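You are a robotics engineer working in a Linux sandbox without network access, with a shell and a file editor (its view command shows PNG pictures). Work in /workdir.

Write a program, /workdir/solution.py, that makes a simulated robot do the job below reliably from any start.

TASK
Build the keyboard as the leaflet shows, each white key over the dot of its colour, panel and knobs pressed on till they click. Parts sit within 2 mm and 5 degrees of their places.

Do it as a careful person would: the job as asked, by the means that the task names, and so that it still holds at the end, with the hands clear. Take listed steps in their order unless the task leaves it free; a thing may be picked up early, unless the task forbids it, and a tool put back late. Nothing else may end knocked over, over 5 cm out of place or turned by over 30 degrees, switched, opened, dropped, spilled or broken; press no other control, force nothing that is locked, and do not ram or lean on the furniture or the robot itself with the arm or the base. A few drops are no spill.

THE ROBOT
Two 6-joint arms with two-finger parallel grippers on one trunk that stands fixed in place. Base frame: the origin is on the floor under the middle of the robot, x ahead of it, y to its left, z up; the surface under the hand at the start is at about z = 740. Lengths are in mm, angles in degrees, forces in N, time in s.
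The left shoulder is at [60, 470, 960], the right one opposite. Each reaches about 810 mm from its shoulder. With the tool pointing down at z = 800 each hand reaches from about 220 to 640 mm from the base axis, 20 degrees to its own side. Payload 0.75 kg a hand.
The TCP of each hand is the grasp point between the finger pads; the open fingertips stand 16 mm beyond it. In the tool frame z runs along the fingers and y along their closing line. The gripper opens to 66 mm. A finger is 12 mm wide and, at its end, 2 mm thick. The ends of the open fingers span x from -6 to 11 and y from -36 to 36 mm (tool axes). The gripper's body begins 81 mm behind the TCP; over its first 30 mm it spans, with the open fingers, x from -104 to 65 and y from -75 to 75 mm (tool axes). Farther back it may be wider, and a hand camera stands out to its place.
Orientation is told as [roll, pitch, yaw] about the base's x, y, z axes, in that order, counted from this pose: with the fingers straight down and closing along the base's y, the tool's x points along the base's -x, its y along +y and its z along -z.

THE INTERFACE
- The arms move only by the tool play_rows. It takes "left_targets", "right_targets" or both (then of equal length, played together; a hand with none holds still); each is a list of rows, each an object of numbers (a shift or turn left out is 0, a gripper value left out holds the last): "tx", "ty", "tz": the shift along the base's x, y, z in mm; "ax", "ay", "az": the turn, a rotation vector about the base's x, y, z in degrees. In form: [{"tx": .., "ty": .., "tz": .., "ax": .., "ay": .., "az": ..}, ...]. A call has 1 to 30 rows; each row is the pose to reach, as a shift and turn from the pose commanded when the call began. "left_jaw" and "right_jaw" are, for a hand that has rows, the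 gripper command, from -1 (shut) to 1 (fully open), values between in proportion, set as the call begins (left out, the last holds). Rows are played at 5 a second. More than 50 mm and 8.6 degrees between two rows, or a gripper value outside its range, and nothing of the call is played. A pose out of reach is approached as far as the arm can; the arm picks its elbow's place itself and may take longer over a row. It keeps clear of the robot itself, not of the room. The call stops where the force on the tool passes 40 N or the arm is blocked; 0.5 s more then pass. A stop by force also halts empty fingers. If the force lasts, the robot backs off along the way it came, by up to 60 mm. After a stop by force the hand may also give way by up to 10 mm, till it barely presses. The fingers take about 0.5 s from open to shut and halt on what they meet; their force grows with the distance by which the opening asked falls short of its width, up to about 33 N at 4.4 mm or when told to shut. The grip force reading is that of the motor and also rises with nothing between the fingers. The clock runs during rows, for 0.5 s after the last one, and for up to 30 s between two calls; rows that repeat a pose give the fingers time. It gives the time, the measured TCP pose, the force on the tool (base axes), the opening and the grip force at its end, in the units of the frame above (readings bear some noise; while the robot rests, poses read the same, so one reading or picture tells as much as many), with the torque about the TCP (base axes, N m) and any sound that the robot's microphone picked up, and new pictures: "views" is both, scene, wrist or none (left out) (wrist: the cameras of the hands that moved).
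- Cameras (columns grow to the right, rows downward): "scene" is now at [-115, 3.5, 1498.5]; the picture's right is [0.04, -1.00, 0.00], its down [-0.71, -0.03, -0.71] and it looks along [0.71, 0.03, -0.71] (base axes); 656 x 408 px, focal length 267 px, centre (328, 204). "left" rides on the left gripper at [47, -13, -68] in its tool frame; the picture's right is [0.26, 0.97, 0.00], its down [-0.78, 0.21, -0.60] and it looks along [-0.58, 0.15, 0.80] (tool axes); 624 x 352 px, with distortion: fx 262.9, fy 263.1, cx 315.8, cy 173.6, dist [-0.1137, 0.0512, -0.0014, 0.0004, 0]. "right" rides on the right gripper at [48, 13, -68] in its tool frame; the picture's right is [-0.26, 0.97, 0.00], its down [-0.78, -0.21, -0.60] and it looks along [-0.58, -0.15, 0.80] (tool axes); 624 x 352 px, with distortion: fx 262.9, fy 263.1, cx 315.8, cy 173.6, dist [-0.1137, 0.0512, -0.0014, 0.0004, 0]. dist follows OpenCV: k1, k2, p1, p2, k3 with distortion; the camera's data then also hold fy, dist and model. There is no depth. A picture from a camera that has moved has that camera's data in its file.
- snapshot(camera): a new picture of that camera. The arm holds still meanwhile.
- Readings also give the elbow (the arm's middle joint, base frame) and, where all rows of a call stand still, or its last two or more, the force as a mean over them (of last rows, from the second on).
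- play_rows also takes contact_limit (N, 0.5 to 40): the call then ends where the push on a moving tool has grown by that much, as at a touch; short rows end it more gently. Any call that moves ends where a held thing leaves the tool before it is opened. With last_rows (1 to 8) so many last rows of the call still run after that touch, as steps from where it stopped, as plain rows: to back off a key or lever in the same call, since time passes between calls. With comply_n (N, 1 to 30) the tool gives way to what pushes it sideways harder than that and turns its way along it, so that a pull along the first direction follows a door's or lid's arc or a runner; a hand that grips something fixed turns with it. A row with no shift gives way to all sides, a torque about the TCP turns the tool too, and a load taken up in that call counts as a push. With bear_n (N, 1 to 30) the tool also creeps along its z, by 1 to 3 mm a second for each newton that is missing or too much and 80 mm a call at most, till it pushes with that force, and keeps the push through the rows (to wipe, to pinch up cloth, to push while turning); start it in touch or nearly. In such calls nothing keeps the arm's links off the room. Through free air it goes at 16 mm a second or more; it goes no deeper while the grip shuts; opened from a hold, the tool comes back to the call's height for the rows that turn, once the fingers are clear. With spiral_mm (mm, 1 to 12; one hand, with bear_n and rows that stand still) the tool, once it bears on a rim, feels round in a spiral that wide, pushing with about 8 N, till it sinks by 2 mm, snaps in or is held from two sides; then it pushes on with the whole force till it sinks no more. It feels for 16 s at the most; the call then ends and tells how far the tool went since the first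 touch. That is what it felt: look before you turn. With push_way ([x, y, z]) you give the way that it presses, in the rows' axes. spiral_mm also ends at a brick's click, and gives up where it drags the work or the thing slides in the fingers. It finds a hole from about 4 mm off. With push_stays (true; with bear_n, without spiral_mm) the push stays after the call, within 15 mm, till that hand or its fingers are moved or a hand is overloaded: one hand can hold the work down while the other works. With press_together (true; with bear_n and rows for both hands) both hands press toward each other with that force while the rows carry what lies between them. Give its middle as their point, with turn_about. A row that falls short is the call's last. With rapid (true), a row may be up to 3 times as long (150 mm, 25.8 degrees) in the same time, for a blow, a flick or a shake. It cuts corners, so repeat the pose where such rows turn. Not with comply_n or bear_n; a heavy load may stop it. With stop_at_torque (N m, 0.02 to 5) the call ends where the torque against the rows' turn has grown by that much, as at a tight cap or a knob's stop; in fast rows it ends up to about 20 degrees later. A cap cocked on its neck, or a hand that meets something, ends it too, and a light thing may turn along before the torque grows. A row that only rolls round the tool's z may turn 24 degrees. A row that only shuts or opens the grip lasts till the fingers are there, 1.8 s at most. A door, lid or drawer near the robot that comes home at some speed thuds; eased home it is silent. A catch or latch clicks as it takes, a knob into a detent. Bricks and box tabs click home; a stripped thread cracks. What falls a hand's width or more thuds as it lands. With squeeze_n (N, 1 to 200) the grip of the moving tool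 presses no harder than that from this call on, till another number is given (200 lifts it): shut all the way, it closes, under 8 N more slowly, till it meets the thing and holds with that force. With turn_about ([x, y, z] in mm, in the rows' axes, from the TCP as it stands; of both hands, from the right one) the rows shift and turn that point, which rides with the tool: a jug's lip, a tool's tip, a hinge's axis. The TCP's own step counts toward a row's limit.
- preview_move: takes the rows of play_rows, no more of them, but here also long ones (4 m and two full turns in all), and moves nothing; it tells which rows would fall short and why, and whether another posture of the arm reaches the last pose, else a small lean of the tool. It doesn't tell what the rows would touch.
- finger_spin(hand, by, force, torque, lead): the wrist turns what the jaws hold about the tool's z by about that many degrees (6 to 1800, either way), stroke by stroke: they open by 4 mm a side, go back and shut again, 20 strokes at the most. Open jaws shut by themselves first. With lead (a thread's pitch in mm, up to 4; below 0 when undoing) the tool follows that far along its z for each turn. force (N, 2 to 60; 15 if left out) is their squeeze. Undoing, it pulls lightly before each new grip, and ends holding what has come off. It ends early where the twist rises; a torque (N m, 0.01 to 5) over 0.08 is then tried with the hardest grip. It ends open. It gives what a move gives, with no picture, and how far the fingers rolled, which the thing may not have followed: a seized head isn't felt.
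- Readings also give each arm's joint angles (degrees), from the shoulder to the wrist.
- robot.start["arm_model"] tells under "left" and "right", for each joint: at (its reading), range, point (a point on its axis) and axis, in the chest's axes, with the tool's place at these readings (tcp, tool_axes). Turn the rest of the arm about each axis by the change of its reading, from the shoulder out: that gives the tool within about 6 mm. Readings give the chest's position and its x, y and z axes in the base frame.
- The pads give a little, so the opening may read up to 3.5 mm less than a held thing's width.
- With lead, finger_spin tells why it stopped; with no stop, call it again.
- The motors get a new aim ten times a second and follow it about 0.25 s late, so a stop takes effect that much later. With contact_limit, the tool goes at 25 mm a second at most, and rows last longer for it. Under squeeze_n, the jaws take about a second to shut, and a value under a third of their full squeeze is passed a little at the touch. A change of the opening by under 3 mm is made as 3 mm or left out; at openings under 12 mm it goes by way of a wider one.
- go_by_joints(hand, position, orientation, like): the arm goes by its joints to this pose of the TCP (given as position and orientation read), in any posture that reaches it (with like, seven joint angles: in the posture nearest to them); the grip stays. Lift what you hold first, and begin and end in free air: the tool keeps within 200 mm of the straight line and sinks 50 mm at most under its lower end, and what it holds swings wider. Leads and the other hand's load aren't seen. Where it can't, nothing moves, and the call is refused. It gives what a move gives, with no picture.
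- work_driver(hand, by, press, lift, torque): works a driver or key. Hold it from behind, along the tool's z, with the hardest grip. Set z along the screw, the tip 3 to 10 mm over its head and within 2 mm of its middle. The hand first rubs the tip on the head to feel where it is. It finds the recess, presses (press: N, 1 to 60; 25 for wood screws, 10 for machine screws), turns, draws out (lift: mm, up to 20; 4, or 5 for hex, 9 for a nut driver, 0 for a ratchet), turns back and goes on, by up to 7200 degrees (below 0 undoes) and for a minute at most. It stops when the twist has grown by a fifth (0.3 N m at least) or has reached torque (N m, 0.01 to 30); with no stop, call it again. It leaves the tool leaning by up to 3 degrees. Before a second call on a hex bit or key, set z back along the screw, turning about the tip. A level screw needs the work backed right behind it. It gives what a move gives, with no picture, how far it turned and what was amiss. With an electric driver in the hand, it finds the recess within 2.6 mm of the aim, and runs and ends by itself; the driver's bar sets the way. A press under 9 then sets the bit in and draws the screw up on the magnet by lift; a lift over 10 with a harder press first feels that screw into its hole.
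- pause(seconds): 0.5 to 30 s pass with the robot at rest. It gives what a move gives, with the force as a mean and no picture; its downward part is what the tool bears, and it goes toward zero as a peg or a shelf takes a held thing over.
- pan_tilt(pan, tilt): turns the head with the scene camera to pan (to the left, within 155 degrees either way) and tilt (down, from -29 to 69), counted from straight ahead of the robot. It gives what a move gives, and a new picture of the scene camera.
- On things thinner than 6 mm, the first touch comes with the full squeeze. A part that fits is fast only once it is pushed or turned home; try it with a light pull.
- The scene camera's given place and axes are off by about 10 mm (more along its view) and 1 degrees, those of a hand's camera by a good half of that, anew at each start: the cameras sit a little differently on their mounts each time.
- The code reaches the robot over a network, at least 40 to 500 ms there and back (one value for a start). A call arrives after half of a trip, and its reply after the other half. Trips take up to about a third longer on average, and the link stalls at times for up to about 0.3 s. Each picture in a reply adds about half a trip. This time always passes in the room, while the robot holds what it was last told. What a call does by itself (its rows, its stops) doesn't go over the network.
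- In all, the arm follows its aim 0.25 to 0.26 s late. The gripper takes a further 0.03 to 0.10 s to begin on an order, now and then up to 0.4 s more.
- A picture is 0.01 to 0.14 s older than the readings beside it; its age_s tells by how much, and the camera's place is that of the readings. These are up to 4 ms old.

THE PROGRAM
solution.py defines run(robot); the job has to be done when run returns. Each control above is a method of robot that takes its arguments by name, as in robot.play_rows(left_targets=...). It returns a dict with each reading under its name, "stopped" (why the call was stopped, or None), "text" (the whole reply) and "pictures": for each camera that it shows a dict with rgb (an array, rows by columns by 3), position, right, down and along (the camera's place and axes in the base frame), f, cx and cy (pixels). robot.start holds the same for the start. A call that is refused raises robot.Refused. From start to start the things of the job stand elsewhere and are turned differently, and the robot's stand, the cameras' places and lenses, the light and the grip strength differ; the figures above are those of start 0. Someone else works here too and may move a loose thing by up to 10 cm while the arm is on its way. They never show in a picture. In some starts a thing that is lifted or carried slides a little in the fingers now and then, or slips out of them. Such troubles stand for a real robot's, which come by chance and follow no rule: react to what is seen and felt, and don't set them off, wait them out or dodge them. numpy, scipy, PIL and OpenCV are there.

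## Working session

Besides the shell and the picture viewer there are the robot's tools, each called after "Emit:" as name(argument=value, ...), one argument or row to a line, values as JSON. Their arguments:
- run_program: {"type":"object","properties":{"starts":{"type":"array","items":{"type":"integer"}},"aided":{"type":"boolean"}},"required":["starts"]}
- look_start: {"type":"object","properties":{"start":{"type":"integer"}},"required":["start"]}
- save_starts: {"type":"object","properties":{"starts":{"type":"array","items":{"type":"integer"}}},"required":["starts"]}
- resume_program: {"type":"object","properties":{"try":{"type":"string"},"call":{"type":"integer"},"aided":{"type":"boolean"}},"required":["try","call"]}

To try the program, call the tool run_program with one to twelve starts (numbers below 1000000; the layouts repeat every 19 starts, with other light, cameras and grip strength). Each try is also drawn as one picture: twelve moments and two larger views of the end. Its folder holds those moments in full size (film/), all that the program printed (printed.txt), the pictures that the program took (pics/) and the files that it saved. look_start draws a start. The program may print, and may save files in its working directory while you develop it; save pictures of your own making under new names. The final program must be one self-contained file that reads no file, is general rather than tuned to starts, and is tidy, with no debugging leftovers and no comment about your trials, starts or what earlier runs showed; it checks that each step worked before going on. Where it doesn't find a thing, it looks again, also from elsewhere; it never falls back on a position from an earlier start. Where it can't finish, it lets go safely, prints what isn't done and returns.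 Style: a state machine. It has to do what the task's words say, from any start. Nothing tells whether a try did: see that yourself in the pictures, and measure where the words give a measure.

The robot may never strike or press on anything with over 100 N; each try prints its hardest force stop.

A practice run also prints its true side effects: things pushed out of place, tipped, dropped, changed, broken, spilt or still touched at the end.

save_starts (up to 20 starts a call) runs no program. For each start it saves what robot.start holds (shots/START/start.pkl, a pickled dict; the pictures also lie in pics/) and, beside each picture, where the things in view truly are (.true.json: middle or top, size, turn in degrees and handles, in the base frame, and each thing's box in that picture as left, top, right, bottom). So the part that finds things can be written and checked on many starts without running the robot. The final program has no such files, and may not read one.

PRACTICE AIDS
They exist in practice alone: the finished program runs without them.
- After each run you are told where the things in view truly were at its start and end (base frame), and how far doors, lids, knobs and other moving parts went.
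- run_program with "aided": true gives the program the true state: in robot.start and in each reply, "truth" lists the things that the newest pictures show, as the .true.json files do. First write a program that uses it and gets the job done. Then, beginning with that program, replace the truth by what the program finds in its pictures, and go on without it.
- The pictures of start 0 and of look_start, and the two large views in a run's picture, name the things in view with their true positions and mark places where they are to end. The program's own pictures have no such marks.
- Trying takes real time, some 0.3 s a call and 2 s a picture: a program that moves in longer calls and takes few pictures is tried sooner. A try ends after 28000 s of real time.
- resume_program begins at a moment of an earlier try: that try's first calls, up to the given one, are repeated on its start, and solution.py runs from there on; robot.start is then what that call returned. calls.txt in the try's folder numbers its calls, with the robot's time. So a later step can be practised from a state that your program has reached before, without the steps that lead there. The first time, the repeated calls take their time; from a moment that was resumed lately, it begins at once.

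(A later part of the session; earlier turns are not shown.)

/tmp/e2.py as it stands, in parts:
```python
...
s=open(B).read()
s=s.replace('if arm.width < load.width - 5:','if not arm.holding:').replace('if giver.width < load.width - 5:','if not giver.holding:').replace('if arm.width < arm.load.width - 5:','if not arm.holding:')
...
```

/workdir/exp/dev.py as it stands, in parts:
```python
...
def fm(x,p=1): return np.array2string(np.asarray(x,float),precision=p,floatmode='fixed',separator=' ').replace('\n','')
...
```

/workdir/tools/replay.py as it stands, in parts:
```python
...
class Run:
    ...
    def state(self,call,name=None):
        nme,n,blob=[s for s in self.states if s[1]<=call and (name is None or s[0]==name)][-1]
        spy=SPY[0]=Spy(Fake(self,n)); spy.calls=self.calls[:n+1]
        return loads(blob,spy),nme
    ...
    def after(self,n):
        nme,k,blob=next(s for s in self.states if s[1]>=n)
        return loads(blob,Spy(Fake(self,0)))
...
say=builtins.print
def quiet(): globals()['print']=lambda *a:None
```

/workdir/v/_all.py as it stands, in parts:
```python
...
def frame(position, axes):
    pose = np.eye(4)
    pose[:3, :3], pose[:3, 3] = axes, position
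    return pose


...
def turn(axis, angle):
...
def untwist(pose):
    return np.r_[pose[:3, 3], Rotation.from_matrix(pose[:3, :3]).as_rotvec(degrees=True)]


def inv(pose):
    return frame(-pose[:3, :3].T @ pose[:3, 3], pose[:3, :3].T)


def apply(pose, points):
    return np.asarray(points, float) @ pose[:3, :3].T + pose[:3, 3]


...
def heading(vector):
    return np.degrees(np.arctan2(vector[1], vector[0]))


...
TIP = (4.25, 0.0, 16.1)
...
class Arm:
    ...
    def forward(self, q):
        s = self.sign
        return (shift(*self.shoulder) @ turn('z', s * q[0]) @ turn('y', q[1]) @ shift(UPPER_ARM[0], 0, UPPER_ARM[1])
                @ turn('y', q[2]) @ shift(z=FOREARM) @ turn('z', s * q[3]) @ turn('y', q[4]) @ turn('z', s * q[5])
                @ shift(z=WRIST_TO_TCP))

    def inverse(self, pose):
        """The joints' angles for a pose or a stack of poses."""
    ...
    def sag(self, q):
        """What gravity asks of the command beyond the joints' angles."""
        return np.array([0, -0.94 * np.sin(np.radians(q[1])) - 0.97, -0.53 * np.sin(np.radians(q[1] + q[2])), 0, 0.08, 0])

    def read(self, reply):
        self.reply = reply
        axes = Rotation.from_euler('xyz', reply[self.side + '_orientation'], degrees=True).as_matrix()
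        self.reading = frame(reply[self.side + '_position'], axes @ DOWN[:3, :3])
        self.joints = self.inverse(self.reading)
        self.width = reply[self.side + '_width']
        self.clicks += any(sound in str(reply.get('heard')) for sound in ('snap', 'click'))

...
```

```bash
cd /workdir/tools; cat > force.py <<'E'
from replay import *
quiet()
import re
X=[];Y=[]
for d in sys.argv[1:]:
    R=Run(d); txt=open(R.d+'/out.txt').read()
    for m in re.finditer(r'press (\d+) (\d+) F (\[.*?\]) moved (\[.*?\]) dq (\[.*?\]) cmd (\[.*?\])',txt):
        n=int(m[1]); arr=lambda s: np.array([float(x) for x in re.findall(r'-?\d+\.?\d*',s)])
        b=R.after(n)
        rep=R.calls[n][2]; side='right' if 'right_targets' in R.calls[n][1] else 'left'; a=b.arms[side=='right']; a.clicks=0; a.read(rep)
        q=a.joints; T=a.forward(q)
        J=np.array([np.r_[(a.forward(q+s)-T)[:3,3]/1000,np.radians(untwist(a.forward(q+s)@inv(T))[3:])] for s in .1*np.eye(6)])/np.radians(.1)
        tau=-J@np.r_[rep.get(side+'_mean force',rep[side+'_contact_force']),rep[side+'_ft_torque']]
        cmd=arr(m[6]); X.append(cmd); Y.append(tau)
        if len(X)<22: say(d[9:],n,m[2],'tau',fm(tau,2),'cmd',fm(cmd,2),'K',fm(tau/np.radians(cmd+1e-9),0))
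X,Y=np.array(X),np.array(Y)
for j in range(6):
    p=np.polyfit(np.radians(X[:,j]),Y[:,j],1); say(j+1,p,np.std(Y[:,j]-np.polyval(p,np.radians(X[:,j]))))
E
python3 force.py 017_start17 018_start17 018_start14 018_start18 | cut -c1-200
```

```text
17 140 6 tau [ 0.00  9.22  6.38 -0.54  2.32 -0.02] cmd [ 0.02  2.29  0.83 -0.79  0.83  0.28] K [  1. 231. 440.  39. 160.  -4.]
17 141 12 tau [-0.87 11.34  8.16 -0.90  3.11 -0.10] cmd [-0.22  3.27  1.35 -1.03  1.36 -0.01] K [227. 199. 346.  50. 131. 547.]
17 142 18 tau [-1.18 16.37 13.52 -1.24  5.95 -0.11] cmd [-0.38  4.20  1.82 -1.70  2.20  0.33] K [178. 223. 426.  42. 155. -20.]
17 143 24 tau [-1.90 20.84 16.35 -1.56  6.84 -0.13] cmd [-0.59  5.03  2.52 -1.88  2.43  0.42] K [185. 237. 372.  47. 161. -18.]
17 51 10 tau [-0.27  8.59  7.26 -0.64  3.33 -0.03] cmd [-0.19  1.97  1.31 -0.84  1.14 -0.15] K [ 82. 250. 318.  44. 167.  11.]
17 52 16 tau [-0.83 11.38  9.15 -0.80  3.96 -0.06] cmd [-0.38  2.99  1.64 -0.96  1.70  0.05] K [125. 218. 320.  48. 133. -74.]
17 53 22 tau [-1.26 15.57 12.67 -0.92  5.49 -0.10] cmd [-0.44  3.81  2.32 -1.20  2.13 -0.24] K [164. 234. 313.  44. 148.  25.]
17 54 27 tau [-1.30 18.18 14.96 -0.74  6.55 -0.08] cmd [-0.52  4.57  2.64 -0.75  2.10 -0.37] K [144. 228. 325.  56. 179.  12.]
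17 55 0 tau [ 0.57 -0.23 -0.80  0.19 -0.54  0.02] cmd [ 0.12  0.03  0.06  0.02 -0.18 -0.08] K [ 273. -445. -768.  544.  173.  -14.]
17 75 6 tau [-0.04  4.20  3.43 -0.39  1.63 -0.06] cmd [-0.06  1.23  1.06 -0.37  0.68 -0.28] K [ 40. 196. 185.  61. 138.  13.]
17 76 11 tau [-0.13  7.65  7.27 -0.70  3.69 -0.14] cmd [-0.09  2.05  1.56 -1.29  1.44  0.12] K [ 84. 214. 267.  31. 147. -67.]
17 77 16 tau [-0.49 10.58  9.34 -0.80  4.46 -0.12] cmd [-0.14  2.98  1.78 -1.13  1.54  0.05] K [ 199.  203.  301.   41.  166. -132.]
17 78 22 tau [-0.65 13.87 11.86 -0.99  5.56 -0.26] cmd [-0.22  3.72  2.52 -1.43  1.78 -0.28] K [169. 214. 270.  39. 179.  54.]
17 79 0 tau [-0.15 -4.79 -4.94  0.20 -2.56 -0.01] cmd [ 0.13 -0.35  1.16  0.02 -1.59  0.09] K [ -64.  784. -244.  560.   92.   -9.]
14 91 10 tau [ 0.02  9.29  7.73 -0.89  3.33  0.01] cmd [-0.16  2.36  1.02 -0.61  1.42 -0.32] K [ -6. 226. 434.  84. 134.  -2.]
14 92 16 tau [-1.08 12.05  8.54 -1.17  3.11 -0.03] cmd [-0.26  3.24  2.19 -0.50  1.19 -0.70] K [238. 213. 223. 134. 150.   2.]
14 93 22 tau [-1.36 16.57 11.96 -1.40  4.54 -0.03] cmd [-0.45  4.20  2.62 -0.48  1.95 -0.80] K [174. 226. 262. 168. 133.   2.]
14 94 0 tau [-0.36 -0.91 -1.32  0.10 -0.81  0.04] cmd [ 0.09 -0.08  1.10  0.46 -0.93 -0.67] K [-231.  654.  -69.   13.   50.   -3.]
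14 115 6 tau [-1.01  6.03  5.34 -1.42  2.36 -0.05] cmd [-0.26  1.45  1.04 -1.04  0.78 -0.10] K [223. 238. 294.  78. 173.  30.]
14 116 11 tau [-1.81  8.68  6.90 -1.82  2.79 -0.07] cmd [-0.52  2.12  2.01 -1.52  1.01 -0.41] K [200. 235. 197.  69. 158.  10.]
14 117 16 tau [-2.20 11.86  9.88 -2.22  4.34 -0.12] cmd [-0.79  3.21  1.83 -1.84  1.98 -0.86] K [159. 212. 309.  69. 126.   8.]
1 [149.24  -0.27] 0.39407588817275163
2 [244.18  -1.24] 1.1015230244315664
3 [313.22  -2.28] 3.032405251622576
4 [46.93 -0.21] 0.3037987822412819
5 [146.31   0.1 ] 0.6825988115608064
6 [ 1.07 -0.04] 0.06491577264157153
```

```bash
cd /workdir/tools; cat > force.py <<'E'
from replay import *
quiet()
import re
X=[];Y=[];Z=[]
for d in sys.argv[1:]:
    R=Run(d); txt=open(R.d+'/out.txt').read()
    for m in re.finditer(r'press (\d+) (\d+) F (\[.*?\]) moved (\[.*?\]) dq (\[.*?\]) cmd (\[.*?\])',txt):
        n=int(m[1]); arr=lambda s: np.array([float(x) for x in re.findall(r'-?\d+\.?\d*',s)])
        b=R.after(n)
        rep=R.calls[n][2]; side='right' if 'right_targets' in R.calls[n][1] else 'left'; a=b.arms[side=='right']; a.clicks=0; a.read(rep)
        q=a.joints; T=a.forward(q); qr=np.delete(rep[side+'_joint angles'],2)
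        J=np.array([np.r_[(a.forward(q+s)-T)[:3,3]/1000,np.radians(untwist(a.forward(q+s)@inv(T))[3:])] for s in .1*np.eye(6)])/np.radians(.1)
        tau=-J@np.r_[rep.get(side+'_mean force',rep[side+'_contact_force']),rep[side+'_ft_torque']]
        cmd=arr(m[6]); X.append(cmd); Y.append(tau); Z.append(q-qr)
        if len(X)<22: say(d[9:],n,m[2],'tau',fm(tau,2),'cmd',fm(cmd,2),'q-qr',fm(q-qr,2),'cmd+',fm(cmd+q-qr,2))
X,Y,Z=np.array(X),np.array(Y),np.array(Z)
for XX in (X,X+Z):
  A=np.c_[np.radians(XX),np.ones(len(X))]; K=np.linalg.lstsq(A,Y,rcond=None)[0]; say(K.T,(Y-A@K).std(0))
E
python3 force.py 017_start17 018_start17 018_start14 018_start18 | cut -c1-200
```

```text
17 140 6 tau [ 0.00  9.22  6.38 -0.54  2.32 -0.02] cmd [ 0.02  2.29  0.83 -0.79  0.83  0.28] q-qr [ 0.01 -0.05  0.08  0.03  0.06  0.04] cmd+ [ 0.03  2.24  0.91 -0.76  0.89  0.32]
17 141 12 tau [-0.87 11.34  8.16 -0.90  3.11 -0.10] cmd [-0.22  3.27  1.35 -1.03  1.36 -0.01] q-qr [ 0.05 -0.18  0.14 -0.15  0.06  0.14] cmd+ [-0.17  3.09  1.49 -1.18  1.42  0.13]
17 142 18 tau [-1.18 16.37 13.52 -1.24  5.95 -0.11] cmd [-0.38  4.20  1.82 -1.70  2.20  0.33] q-qr [ 0.01 -0.15  0.26 -0.02 -0.07  0.00] cmd+ [-0.37  4.05  2.08 -1.72  2.13  0.33]
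17 143 24 tau [-1.90 20.84 16.35 -1.56  6.84 -0.13] cmd [-0.59  5.03  2.52 -1.88  2.43  0.42] q-qr [ 0.02 -0.12  0.04  0.02  0.12 -0.09] cmd+ [-0.57  4.91  2.56 -1.86  2.55  0.33]
17 51 10 tau [-0.27  8.59  7.26 -0.64  3.33 -0.03] cmd [-0.19  1.97  1.31 -0.84  1.14 -0.15] q-qr [ 0.01 -0.06 -0.13  0.04  0.23 -0.02] cmd+ [-0.18  1.91  1.18 -0.80  1.37 -0.17]
17 52 16 tau [-0.83 11.38  9.15 -0.80  3.96 -0.06] cmd [-0.38  2.99  1.64 -0.96  1.70  0.05] q-qr [ 0.02 -0.08  0.12 -0.04 -0.00 -0.04] cmd+ [-0.36  2.91  1.76 -1.00  1.70  0.01]
17 53 22 tau [-1.26 15.57 12.67 -0.92  5.49 -0.10] cmd [-0.44  3.81  2.32 -1.20  2.13 -0.24] q-qr [-0.01 -0.09  0.16 -0.08 -0.07  0.12] cmd+ [-0.45  3.72  2.48 -1.28  2.06 -0.12]
17 54 27 tau [-1.30 18.18 14.96 -0.74  6.55 -0.08] cmd [-0.52  4.57  2.64 -0.75  2.10 -0.37] q-qr [ 0.04 -0.17  0.15 -0.03 -0.01  0.09] cmd+ [-0.48  4.40  2.79 -0.78  2.09 -0.28]
17 55 0 tau [ 0.57 -0.23 -0.80  0.19 -0.54  0.02] cmd [ 0.12  0.03  0.06  0.02 -0.18 -0.08] q-qr [-0.05 -0.10  0.08 -0.05 -0.03  0.01] cmd+ [ 0.07 -0.07  0.14 -0.03 -0.21 -0.07]
17 75 6 tau [-0.04  4.20  3.43 -0.39  1.63 -0.06] cmd [-0.06  1.23  1.06 -0.37  0.68 -0.28] q-qr [ 0.05 -0.06  0.04 -0.17  0.12  0.19] cmd+ [-0.01  1.17  1.10 -0.54  0.80 -0.09]
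17 76 11 tau [-0.13  7.65  7.27 -0.70  3.69 -0.14] cmd [-0.09  2.05  1.56 -1.29  1.44  0.12] q-qr [-0.03 -0.02 -0.08 -0.10  0.16  0.20] cmd+ [-0.12  2.03  1.48 -1.39  1.60  0.32]
17 77 16 tau [-0.49 10.58  9.34 -0.80  4.46 -0.12] cmd [-0.14  2.98  1.78 -1.13  1.54  0.05] q-qr [-0.05 -0.09  0.18  0.10 -0.03 -0.02] cmd+ [-0.19  2.89  1.96 -1.03  1.51  0.03]
17 78 22 tau [-0.65 13.87 11.86 -0.99  5.56 -0.26] cmd [-0.22  3.72  2.52 -1.43  1.78 -0.28] q-qr [-0.01 -0.16  0.18  0.01 -0.10  0.08] cmd+ [-0.23  3.56  2.70 -1.42  1.68 -0.20]
17 79 0 tau [-0.15 -4.79 -4.94  0.20 -2.56 -0.01] cmd [ 0.13 -0.35  1.16  0.02 -1.59  0.09] q-qr [-0.01 -0.10  0.13 -0.01  0.08  0.11] cmd+ [ 0.12 -0.45  1.29  0.01 -1.51  0.20]
14 91 10 tau [ 0.02  9.29  7.73 -0.89  3.33  0.01] cmd [-0.16  2.36  1.02 -0.61  1.42 -0.32] q-qr [ 0.01 -0.19  0.25 -0.02 -0.07  0.10] cmd+ [-0.15  2.17  1.27 -0.63  1.35 -0.22]
14 92 16 tau [-1.08 12.05  8.54 -1.17  3.11 -0.03] cmd [-0.26  3.24  2.19 -0.50  1.19 -0.70] q-qr [-0.01 -0.12  0.09 -0.19  0.11  0.22] cmd+ [-0.27  3.12  2.28 -0.69  1.30 -0.48]
14 93 22 tau [-1.36 16.57 11.96 -1.40  4.54 -0.03] cmd [-0.45  4.20  2.62 -0.48  1.95 -0.80] q-qr [-0.04 -0.04  0.02 -0.08  0.03  0.11] cmd+ [-0.49  4.16  2.64 -0.56  1.98 -0.69]
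14 94 0 tau [-0.36 -0.91 -1.32  0.10 -0.81  0.04] cmd [ 0.09 -0.08  1.10  0.46 -0.93 -0.67] q-qr [-0.00 -0.06  0.02 -0.04  0.15  0.01] cmd+ [ 0.09 -0.14  1.12  0.42 -0.78 -0.66]
14 115 6 tau [-1.01  6.03  5.34 -1.42  2.36 -0.05] cmd [-0.26  1.45  1.04 -1.04  0.78 -0.10] q-qr [ 0.03  0.00 -0.04 -0.05  0.11 -0.02] cmd+ [-0.23  1.45  1.00 -1.09  0.89 -0.12]
14 116 11 tau [-1.81  8.68  6.90 -1.82  2.79 -0.07] cmd [-0.52  2.12  2.01 -1.52  1.01 -0.41] q-qr [-0.01 -0.02  0.08 -0.09  0.06  0.11] cmd+ [-0.53  2.10  2.09 -1.61  1.07 -0.30]
14 117 16 tau [-2.20 11.86  9.88 -2.22  4.34 -0.12] cmd [-0.79  3.21  1.83 -1.84  1.98 -0.86] q-qr [ 0.00 -0.12  0.06 -0.03  0.01  0.08] cmd+ [-0.79  3.09  1.89 -1.87  1.99 -0.78]
[[134.08  -4.08  -9.59  22.78  25.26   1.2   -0.02]
 [ 47.05 179.36  51.66  26.6   94.42  22.16  -1.06]
 [ 76.49  92.41  41.56 -12.54 163.93 -15.61  -1.11]
 [ 24.27  -3.12   1.74  39.15  -1.22  27.78   0.  ]
 [ 63.09  14.82  17.87 -18.03 114.93 -21.43  -0.56]
 [ -1.85   0.16   1.25   4.99  -0.62   4.42   0.01]] [0.34 0.96 0.94 0.18 0.6  0.05]
[[110.64  -5.14 -10.01  28.65  25.84  10.66   0.04]
 [ 74.07 183.95  44.52  20.78  95.22   9.04  -0.94]
 [ 92.74  94.29  35.82 -15.72 168.12 -28.14  -1.1 ]
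 [ 16.75  -3.2    1.12  41.16  -1.47  29.77   0.01]
 [ 64.9   14.36  15.7  -18.21 118.56 -26.95  -0.61]
 [ -0.77   0.31   0.97   4.79  -0.61   3.58   0.  ]] [0.35 0.97 0.92 0.17 0.58 0.05]
```

```bash
cd /workdir/tools; cat > t.py <<'E'
from replay import *
quiet()
R=Run(sys.argv[1]); lo,hi=int(sys.argv[2]),int(sys.argv[3])
b,_=R.state(lo); n0=[s for s in R.states if s[1]<=lo][-1][1]; a=b.arms[1]; aim=a.aim.copy(); trim=a.trim.copy()
for n in range(n0+1,hi+1):
    name,kw,rep=R.calls[n]
    if 'right_targets' not in kw: continue
    r=kw['right_targets'][-1]; aim=frame(aim[:3,3]+[r['tx'],r['ty'],r['tz']],cv2.Rodrigues(np.radians([r['ax'],r['ay'],r['az']]))[0]@aim[:3,:3])
    a.read(rep); qa=a.inverse(aim)
    say(n,len(kw['right_targets']),'aim',fm(qa,2),'q',fm(a.joints,2),'err',fm(qa-a.joints-a.sag(a.joints),2),'dx',fm(aim[:3,3]-a.reading[:3,3]),'F',rep['right_contact_force'],rep['right_ft_torque'])
E
python3 t.py 018_start17 73 83; python3 t.py 018_start14 88 96
```

```text
71 7 aim [ 38.71  53.18  51.53  13.30  44.43 153.30] q [ 38.49  53.89  52.00  13.56  43.84 153.00] err [ 0.22  1.03  0.04 -0.26  0.51  0.30] dx [-0.2  2.8 10.2] F [2.8, 1.9, 1.8] [-0.13, 0.14, 0.02]
72 7 aim [ 38.79  54.51  52.19  14.33  43.22 152.11] q [ 38.50  55.25  52.27  14.81  43.12 151.65] err [ 0.30  1.00  0.43 -0.48  0.02  0.46] dx [-0.3  2.8  8.7] F [2.4, 0.9, 3.0] [-0.12, 0.14, 0.05]
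73 2 aim [ 38.79  54.74  52.27  14.43  42.93 151.97] q [ 38.55  55.47  52.43  14.80  42.93 151.72] err [ 0.24  1.01  0.34 -0.37 -0.08  0.25] dx [0.6 3.0 9.4] F [0.4, -1.4, 2.4] [-0.1, 0.13, 0.05]
74 3 aim [ 38.79  55.15  52.38  14.60  42.42 151.73] q [ 38.56  55.91  52.55  15.02  42.20 151.38] err [ 0.23  1.00  0.34 -0.42  0.15  0.35] dx [0.1 2.6 9.2] F [2.5, 1.3, 2.2] [-0.16, 0.12, 0.06]
75 4 aim [ 38.79  55.12  52.67  13.00  44.04 151.76] q [ 38.75  55.94  52.44  13.83  42.62 151.49] err [ 0.04  0.93  0.74 -0.83  1.33  0.27] dx [-2.4 -2.7  5.1] F [2.7, 3.1, 3.3] [0.37, -0.25, -0.08]
76 4 aim [ 38.99  55.88  53.06  10.74  45.23 151.87] q [ 38.97  55.88  52.32  12.50  43.06 151.20] err [ 0.01  1.75  1.24 -1.76  2.09  0.67] dx [-6.3 -8.9 -9.1] F [10.8, 10.9, 7.3] [0.41, -0.23, -0.14]
77 4 aim [ 39.21  56.54  53.44   8.50  46.44 151.58] q [ 39.25  55.61  52.48  10.10  44.17 150.98] err [-0.03  2.68  1.46 -1.60  2.19  0.60] dx [ -9.1 -11.8 -20.8] F [9.9, 10.5, 11.2] [0.45, -0.28, -0.11]
78 4 aim [ 39.48  57.12  54.18   5.41  48.42 151.34] q [ 39.59  55.44  52.48   7.31  45.90 151.08] err [-0.11  3.42  2.20 -1.90  2.44  0.27] dx [-13.1 -17.8 -33.5] F [10.6, 10.7, 13.4] [0.66, -0.37, -0.23]
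79 5 aim [ 39.83  53.40  51.66   6.84  46.63 151.46] q [ 39.59  55.80  51.33   7.29  47.48 150.81] err [ 0.24 -0.65  0.83 -0.45 -0.93  0.64] dx [ 4.3  5.3 26.5] F [-11.9, -10.4, -4.8] [-0.04, -0.03, -0.04]
80 3 aim [ 39.83  53.40  51.66   6.84  46.63 151.46] q [ 39.55  55.79  51.09   7.48  47.47 150.71] err [ 0.28 -0.64  1.08 -0.64 -0.92  0.75] dx [ 3.4  4.5 24.8] F [-4.8, -4.6, 0.5] [-0.13, 0.13, 0.05]
81 5 aim [ 39.79  50.04  48.34   6.31  52.31 152.34] q [ 39.56  52.95  49.75   7.15  51.46 151.54] err [ 0.22 -1.20 -0.90 -0.84  0.78  0.80] dx [ 5.5  5.2 41.5] F [3.8, 3.2, -2.7] [0.02, 0.0, 0.01]
82 3 aim [ 39.79  50.04  48.34   6.31  52.31 152.34] q [ 39.56  52.91  49.50   7.05  51.94 151.52] err [ 0.22 -1.16 -0.64 -0.74  0.29  0.83] dx [ 5.7  5.5 40.1] F [-1.4, -1.7, -2.7] [0.12, -0.13, -0.04]
83 30 aim [-15.02   2.77 104.53  -0.58  65.92 -79.62] q [-14.68   4.81 104.93  -0.79  64.80 -79.06] err [-0.35 -1.00  0.10  0.22  1.04 -0.56] dx [-2.3 -1.1 15.5] F [7.0, -1.9, -1.1] [0.01, -0.14, -0.04]
87 16 aim [ 37.06  54.85  51.96  27.42  36.51 141.86] q [ 36.77  55.38  52.77  28.77  36.06 140.30] err [ 0.28  1.21 -0.31 -1.36  0.37  1.57] dx [ 1.1  2.7 10.1] F [1.9, 0.3, 2.1] [-0.15, 0.13, 0.12]
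88 7 aim [ 37.07  55.17  51.35  26.48  37.10 142.99] q [ 36.73  55.84  52.30  27.99  36.58 141.23] err [ 0.34  1.08 -0.45 -1.51  0.45  1.76] dx [ 1.3  3.5 12.5] F [-3.3, -2.6, 0.6] [-0.04, -0.02, -0.01]
89 11 aim [ 37.27  57.83  51.61  28.09  34.79 141.01] q [ 37.00  58.48  52.08  29.18  34.62 139.82] err [ 0.27  1.13  0.02 -1.09  0.09  1.20] dx [1.2 2.9 9.8] F [-9.5, -6.7, 4.8] [0.03, -0.18, -0.08]
90 2 aim [ 37.27  58.15  51.59  28.30  34.52 140.75] q [ 37.03  58.56  51.96  29.22  34.55 139.96] err [ 0.25  1.36  0.13 -0.91 -0.11  0.79] dx [0.9 2.4 6.7] F [-6.5, -6.0, 6.2] [-0.07, 0.04, 0.03]
91 4 aim [ 37.35  58.47  52.13  24.72  37.11 141.62] q [ 37.31  58.11  52.35  26.88  35.03 140.10] err [ 0.04  2.13  0.28 -2.16  2.00  1.51] dx [-4.7 -4.7 -8.0] F [5.0, 5.6, 11.5] [0.28, -0.34, -0.12]
92 4 aim [ 37.64  58.93  53.15  20.97  38.67 141.75] q [ 37.69  57.68  52.19  23.01  36.81 140.62] err [-0.06  3.01  1.45 -2.04  1.78  1.13] dx [ -9.4 -10.7 -25.7] F [2.7, 4.8, 15.2] [0.38, -0.36, -0.13]
93 4 aim [ 38.02  59.38  53.61  16.09  41.53 142.25] q [ 38.26  57.16  52.22  18.12  38.93 141.21] err [-0.24  3.98  1.89 -2.03  2.53  1.03] dx [-13.8 -17.4 -40.1] F [6.5, 7.7, 21.0] [0.46, -0.43, -0.12]
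94 5 aim [ 38.60  55.17  50.98  16.58  39.59 142.88] q [ 38.30  57.24  51.12  17.66  39.85 141.71] err [ 0.30 -0.30  0.36 -1.09 -0.35  1.16] dx [ 3.9  4.4 25.3] F [-2.3, -1.7, -0.7] [-0.07, -0.03, 0.0]
95 5 aim [ 38.63  51.42  48.59  14.95  44.05 145.11] q [ 38.34  54.80  49.71  15.93  43.36 144.27] err [ 0.29 -1.65 -0.61 -0.98  0.61  0.84] dx [ 4.9  6.0 46.3] F [-1.0, -0.7, -2.8] [0.12, -0.13, -0.06]
96 3 aim [ 38.63  51.42  48.59  14.95  44.05 145.11] q [ 38.39  54.59  49.58  15.88  43.45 144.27] err [ 0.24 -1.44 -0.48 -0.93  0.53  0.84] dx [ 4.7  5.2 43.1] F [0.1, 0.2, -2.6] [0.01, -0.16, 0.0]
```

```bash
cd /workdir/tools; cat > force.py <<'E'
from replay import *
quiet()
rows=[]
for d in sys.argv[1:]:
    R=Run(d)
    for k,(name,n0,blob) in enumerate(R.states):
        if name!='press': continue
        b,_=R.state(n0,'press'); n1=R.states[k+1][1] if k+1<len(R.states) else len(R.calls)-1
        aims={a.side:a.aim.copy() for a in b.arms}; last=None
        for n in range(n0+1,n1+1):
            nme,kw,rep=R.calls[n]; side='right' if 'right_targets' in kw else 'left'; a=b.arms[side=='right']; a.clicks=0
            r=kw[side+'_targets'][-1]; aim=aims[side]; aim=aims[side]=frame(aim[:3,3]+[r['tx'],r['ty'],r['tz']],cv2.Rodrigues(np.radians([r['ax'],r['ay'],r['az']]))[0]@aim[:3,:3])
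            q0=a.joints; a.read(rep)
            if rep['stopped']: aims[side]=a.forward(a.joints+a.sag(a.joints)); continue
            q=a.joints; tip=lambda q: apply(a.forward(q),TIP)
            az=turn('z',heading(tip(q)-a.shoulder))[:3,:3]*(1,a.sign,1)
            J=np.array([tip(q+s)-tip(q) for s in .1*np.eye(6)])/np.radians(.1)@az
            dx=np.radians(a.inverse(aim)-q-a.sag(q))@J; F=np.array(rep.get(side+'_mean force',rep[side+'_contact_force']))@az
            rows.append((dx,F,J,(tip(q)-tip(q0))@az,q-q0))
            if F[2]>5 and len(sys.argv)<4: say(d[9:],n,'dx',fm(dx),'F',fm(F),'moved',fm(rows[-1][3]),'dq',fm(q-q0,2))
dx,F,J,mv,dq=(np.array(x) for x in zip(*rows))
def res(p): return (dx+np.einsum('nja,j,njb,nb->na',J[:,:5],1/np.exp(p)/1000,J[:,:5],F)).ravel()
s=least_squares(res,np.log([100,240,240,40,100.]),loss='soft_l1'); say(np.exp(s.x),res(s.x).reshape(-1,3).std(0),len(dx))
A=np.linalg.lstsq(F,-dx,rcond=None)[0].T; say(A,(F@A.T+dx).std(0))
E
python3 force.py 017_start17 018_start17;python3 force.py 018_start14 018_start18; python3 force.py 017_start17 018_start17 018_start14 018_start18
```

```text
17 139 dx [ -7.3   2.1 -19.1] F [ 2.0 -0.7  5.3] moved [ -0.2   3.8 -29.0] dq [ 0.35  2.58  0.53  0.37 -2.67 -1.21]
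17 140 dx [-14.4  -0.6 -31.0] F [ 5.5  0.0 12.3] moved [-1.0 -0.3 -0.1] dq [ 0.11 -0.11  0.10 -0.66  0.17 -0.45]
17 141 dx [-21.6  -3.6 -46.7] F [ 8.6  1.4 14.8] moved [-1.2  0.0 -0.0] dq [ 0.24 -0.13  0.06 -1.09  0.29  0.30]
17 142 dx [-29.6  -6.7 -62.1] F [22.3  1.9 19.3] moved [-0.5  0.0 -0.2] dq [ 0.16 -0.07  0.11 -0.67 -0.02 -0.33]
17 143 dx [-36.3  -9.6 -76.5] F [23.6  3.0 25.6] moved [-1.8 -0.5 -1.0] dq [ 0.21  0.03 -0.12 -1.15  0.58 -0.09]
17 50 dx [ -6.3   1.6 -19.0] F [-1.0 -0.7  6.7] moved [ 0.7 -0.0 -0.2] dq [-0.02  0.06 -0.02  0.15 -0.21 -0.12]
17 51 dx [-15.5  -2.5 -29.4] F [12.2  0.4  9.8] moved [-1.5 -0.2  0.2] dq [ 0.32 -0.15  0.01 -1.55  0.41 -0.01]
17 52 dx [-22.0  -5.0 -44.0] F [13.8  1.3 13.7] moved [-3.2 -0.4 -0.1] dq [ 0.51 -0.32  0.25 -2.48  0.66 -0.22]
17 53 dx [-29.2  -6.6 -58.1] F [19.9  2.0 18.8] moved [-3.9 -0.6  0.0] dq [ 0.57 -0.31  0.14 -2.74  1.03  0.06]
17 54 dx [-33.0  -6.9 -67.6] F [23.9  2.0 21.9] moved [-6.4 -0.9 -0.7] dq [ 0.65 -0.38  0.28 -3.05  1.66  0.17]
[1.68e+02 3.31e+02 1.76e+02 5.99e+01 1.42e+08] [1.14 0.94 4.98] 15
[[ 0.35  0.16  1.13]
 [ 0.1   2.5  -0.02]
 [ 0.53 -2.31  2.79]] [1.07 0.85 4.39]
14 90 dx [ -4.6   1.6 -18.3] F [-8.8 -0.1  6.2] moved [0.6 0.2 0.0] dq [ 0.02  0.09 -0.13  0.03 -0.08  0.14]
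14 91 dx [-14.0   0.4 -33.7] F [12.6  0.1 10.2] moved [-3.1  0.1 -0.5] dq [ 0.28 -0.45  0.39 -2.34  0.48  0.15]
14 92 dx [-21.4  -1.2 -51.8] F [ 7.9  1.7 15.2] moved [-5.1 -0.2 -0.4] dq [ 0.38 -0.44 -0.15 -3.86  1.78  0.52]
14 93 dx [-28.8  -3.3 -67.1] F [12.2  2.1 20.9] moved [-7.1 -0.8 -1.8] dq [ 0.57 -0.52  0.02 -4.90  2.12  0.59]
14 126 dx [ -2.3   0.3 -15.9] F [-12.2   0.9   5.5] moved [ -1.1   2.9 -18.1] dq [ 0.16  1.39  0.81  1.08 -1.70 -0.95]
14 127 dx [ -2.4   0.2 -19.4] F [-4.2  0.7  6.8] moved [0.1 0.0 0.0] dq [-0.04  0.09 -0.17  0.17  0.17 -0.06]
14 128 dx [ -7.4  -2.0 -19.6] F [4.7 1.0 7.8] moved [-2.1 -0.3 -0.5] dq [ 0.13 -0.18  0.12 -1.05  0.47 -0.17]
14 129 dx [-13.4  -3.9 -33.6] F [ 5.9  1.4 12.2] moved [-3.4 -0.5 -0.6] dq [ 0.24 -0.14 -0.21 -1.93  1.20 -0.15]
14 130 dx [-17.1  -4.8 -45.2] F [ 3.1  1.8 17.5] moved [-6.9 -1.9 -2.2] dq [ 0.32 -0.23 -0.18 -3.09  2.17  0.25]
14 131 dx [-17.9  -5.2 -43.0] F [ 7.5  1.7 14.6] moved [-15.4  -3.9 -17.6] dq [ 0.44  0.59  0.52 -4.32  2.89  0.34]
14 132 dx [-32.4  -8.8 -70.1] F [10.9  3.0 26.3] moved [-7.3 -1.2 -0.5] dq [ 0.67 -0.37 -0.00 -3.50  2.12  0.16]
14 137 dx [ -2.7   0.6 -17.0] F [-8.5 -0.6  6.4] moved [ 0.8 -0.1 -0.2] dq [-0.02  0.10 -0.08  0.19 -0.17 -0.17]
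14 138 dx [ -7.4  -0.9 -17.6] F [-0.2  0.8  7.3] moved [-1.3 -0.2 -0.4] dq [ 0.14  0.02 -0.29 -1.13  0.67 -0.21]
14 139 dx [-13.5  -2.8 -31.5] F [10.2  1.1 11.5] moved [-2.5 -0.3 -0.7] dq [ 0.37 -0.06 -0.35 -2.41  1.01  0.06]
14 140 dx [-17.6  -4.4 -44.5] F [ 7.5  2.1 14.7] moved [-5.5 -0.6 -1.1] dq [ 0.53 -0.44  0.19 -3.28  1.38  0.34]
14 141 dx [-22.5  -4.6 -56.5] F [13.1  0.7 22.1] moved [-9.1 -2.2 -3.3] dq [ 0.40 -0.30  0.07 -3.36  2.52  0.26]
14 147 dx [ -1.5  -0.7 -14.4] F [-9.7  0.6  6.1] moved [ 0.2  0.0 -0.1] dq [-0.02  0.01  0.05  0.18 -0.11 -0.08]
14 148 dx [ -6.7  -2.3 -15.1] F [1.2 1.1 8.1] moved [-1.1 -0.5 -0.3] dq [ 0.17 -0.08 -0.07 -1.26  0.33  0.04]
14 149 dx [-11.6  -4.3 -29.1] F [ 8.1  1.4 10.0] moved [-3.6 -0.4 -0.6] dq [ 0.25 -0.23 -0.02 -1.95  1.07 -0.24]
14 150 dx [-17.1  -5.4 -42.0] F [13.3  1.2 14.2] moved [-5.2 -1.2 -1.0] dq [ 0.39 -0.47  0.36 -2.83  1.11 -0.08]
14 151 dx [-20.9  -4.7 -52.9] F [ 1.4  1.5 19.6] moved [-10.1  -3.8  -4.5] dq [ 0.31 -0.33  0.24 -3.67  2.57  0.21]
14 152 dx [-25.9  -7.0 -54.3] F [ 5.4  2.9 19.8] moved [-13.7  -2.6 -14.4] dq [ 0.48  0.75 -0.15 -3.64  3.32  0.10]
14 182 dx [ -2.0   0.4 -12.7] F [-3.4  0.3  5.1] moved [  3.1   1.6 -16.9] dq [ 0.18  1.80  0.05  0.59 -2.18 -1.23]
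14 183 dx [ -3.0   0.1 -15.7] F [-6.4 -0.1  7.0] moved [ 1.1  0.3 -0.5] dq [-0.01  0.20 -0.23  0.20 -0.10 -0.23]
14 184 dx [ -5.6  -1.7 -15.2] F [-6.0  1.7  5.5] moved [-1.6 -0.5 -0.1] dq [ 0.18 -0.04 -0.23 -1.22  0.65 -0.19]
14 185 dx [-11.6  -4.1 -27.6] F [1.3 2.1 9.7] moved [-2.5 -0.4 -0.1] dq [ 0.37 -0.03 -0.44 -2.08  1.10 -0.17]
14 186 dx [-16.0  -5.1 -37.6] F [ 3.7  2.6 12.8] moved [-4.6 -1.5 -1.6] dq [ 0.35  0.02 -0.39 -2.41  1.58 -0.21]
18 106 dx [ -5.1   2.8 -16.3] F [ 0.7 -1.6  7.9] moved [ -1.0   3.2 -30.9] dq [ 0.20  2.82  0.35  0.76 -2.28 -1.36]
18 107 dx [ -5.3   2.8 -18.9] F [-7.3 -1.3  8.7] moved [0.2 0.0 0.0] dq [-0.01 -0.03  0.09  0.07 -0.15 -0.07]
18 108 dx [-13.9  -1.0 -30.7] F [3.8 0.3 8.9] moved [-2.4  0.3 -0.1] dq [ 0.30 -0.05 -0.27 -1.48  1.01  0.12]
18 109 dx [-21.5  -1.9 -45.0] F [12.4  0.8 13.6] moved [-3.1 -0.5 -0.7] dq [ 0.28 -0.08 -0.13 -1.62  1.04 -0.15]
18 110 dx [-27.3  -3.5 -58.8] F [10.2  1.6 20.0] moved [-5.4 -0.3 -0.8] dq [ 0.47 -0.11 -0.31 -2.36  1.94  0.34]
18 111 dx [-33.1  -3.2 -69.2] F [16.4  2.3 22.9] moved [-5.6 -0.6 -0.4] dq [ 0.38 -0.21 -0.07 -1.96  1.78  0.04]
18 112 dx [-38.6  -3.2 -78.4] F [20.9  2.0 26.5] moved [-5.8  0.0 -0.6] dq [ 0.32 -0.09 -0.22 -1.39  1.97 -0.07]
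18 117 dx [ -5.0   1.5 -21.2] F [-5.4  0.5  6.1] moved [ 0.9  0.1 -0.0] dq [-0.01  0.06  0.09  0.47 -0.49 -0.46]
18 118 dx [-16.0   2.3 -36.6] F [13.9 -0.6  9.2] moved [-2.0  0.0 -0.5] dq [ 0.01 -0.17  0.07 -0.66  0.70 -0.87]
18 119 dx [-22.4   0.8 -55.4] F [16.5 -0.3 14.8] moved [-5.2  0.7 -0.1] dq [ 0.21 -0.55  0.24 -2.29  1.69 -0.30]
18 120 dx [-30.9  -0.3 -72.3] F [22.3  0.2 19.9] moved [-6.1  0.3 -0.6] dq [ 0.34 -0.55  0.14 -3.19  2.04 -0.03]
18 121 dx [-36.1  -1.7 -83.7] F [24.2  1.4 24.0] moved [-8.9  0.1 -1.7] dq [ 0.42 -0.61  0.16 -3.66  2.90  0.48]
[  363.47   244.89   219.64    55.71 15558.15] [2.1  1.26 7.35] 68
[[ 0.36  0.63  1.03]
 [ 0.06  1.92 -0.01]
 [ 0.18 -1.58  3.06]] [1.88 1.34 5.98]
[326.74 247.83 232.26  47.68 596.12] [1.98 1.35 7.11] 83
[[ 0.37  0.57  1.04]
 [ 0.09  2.09 -0.02]
 [ 0.19 -1.49  3.04]] [1.8  1.35 5.75]
```

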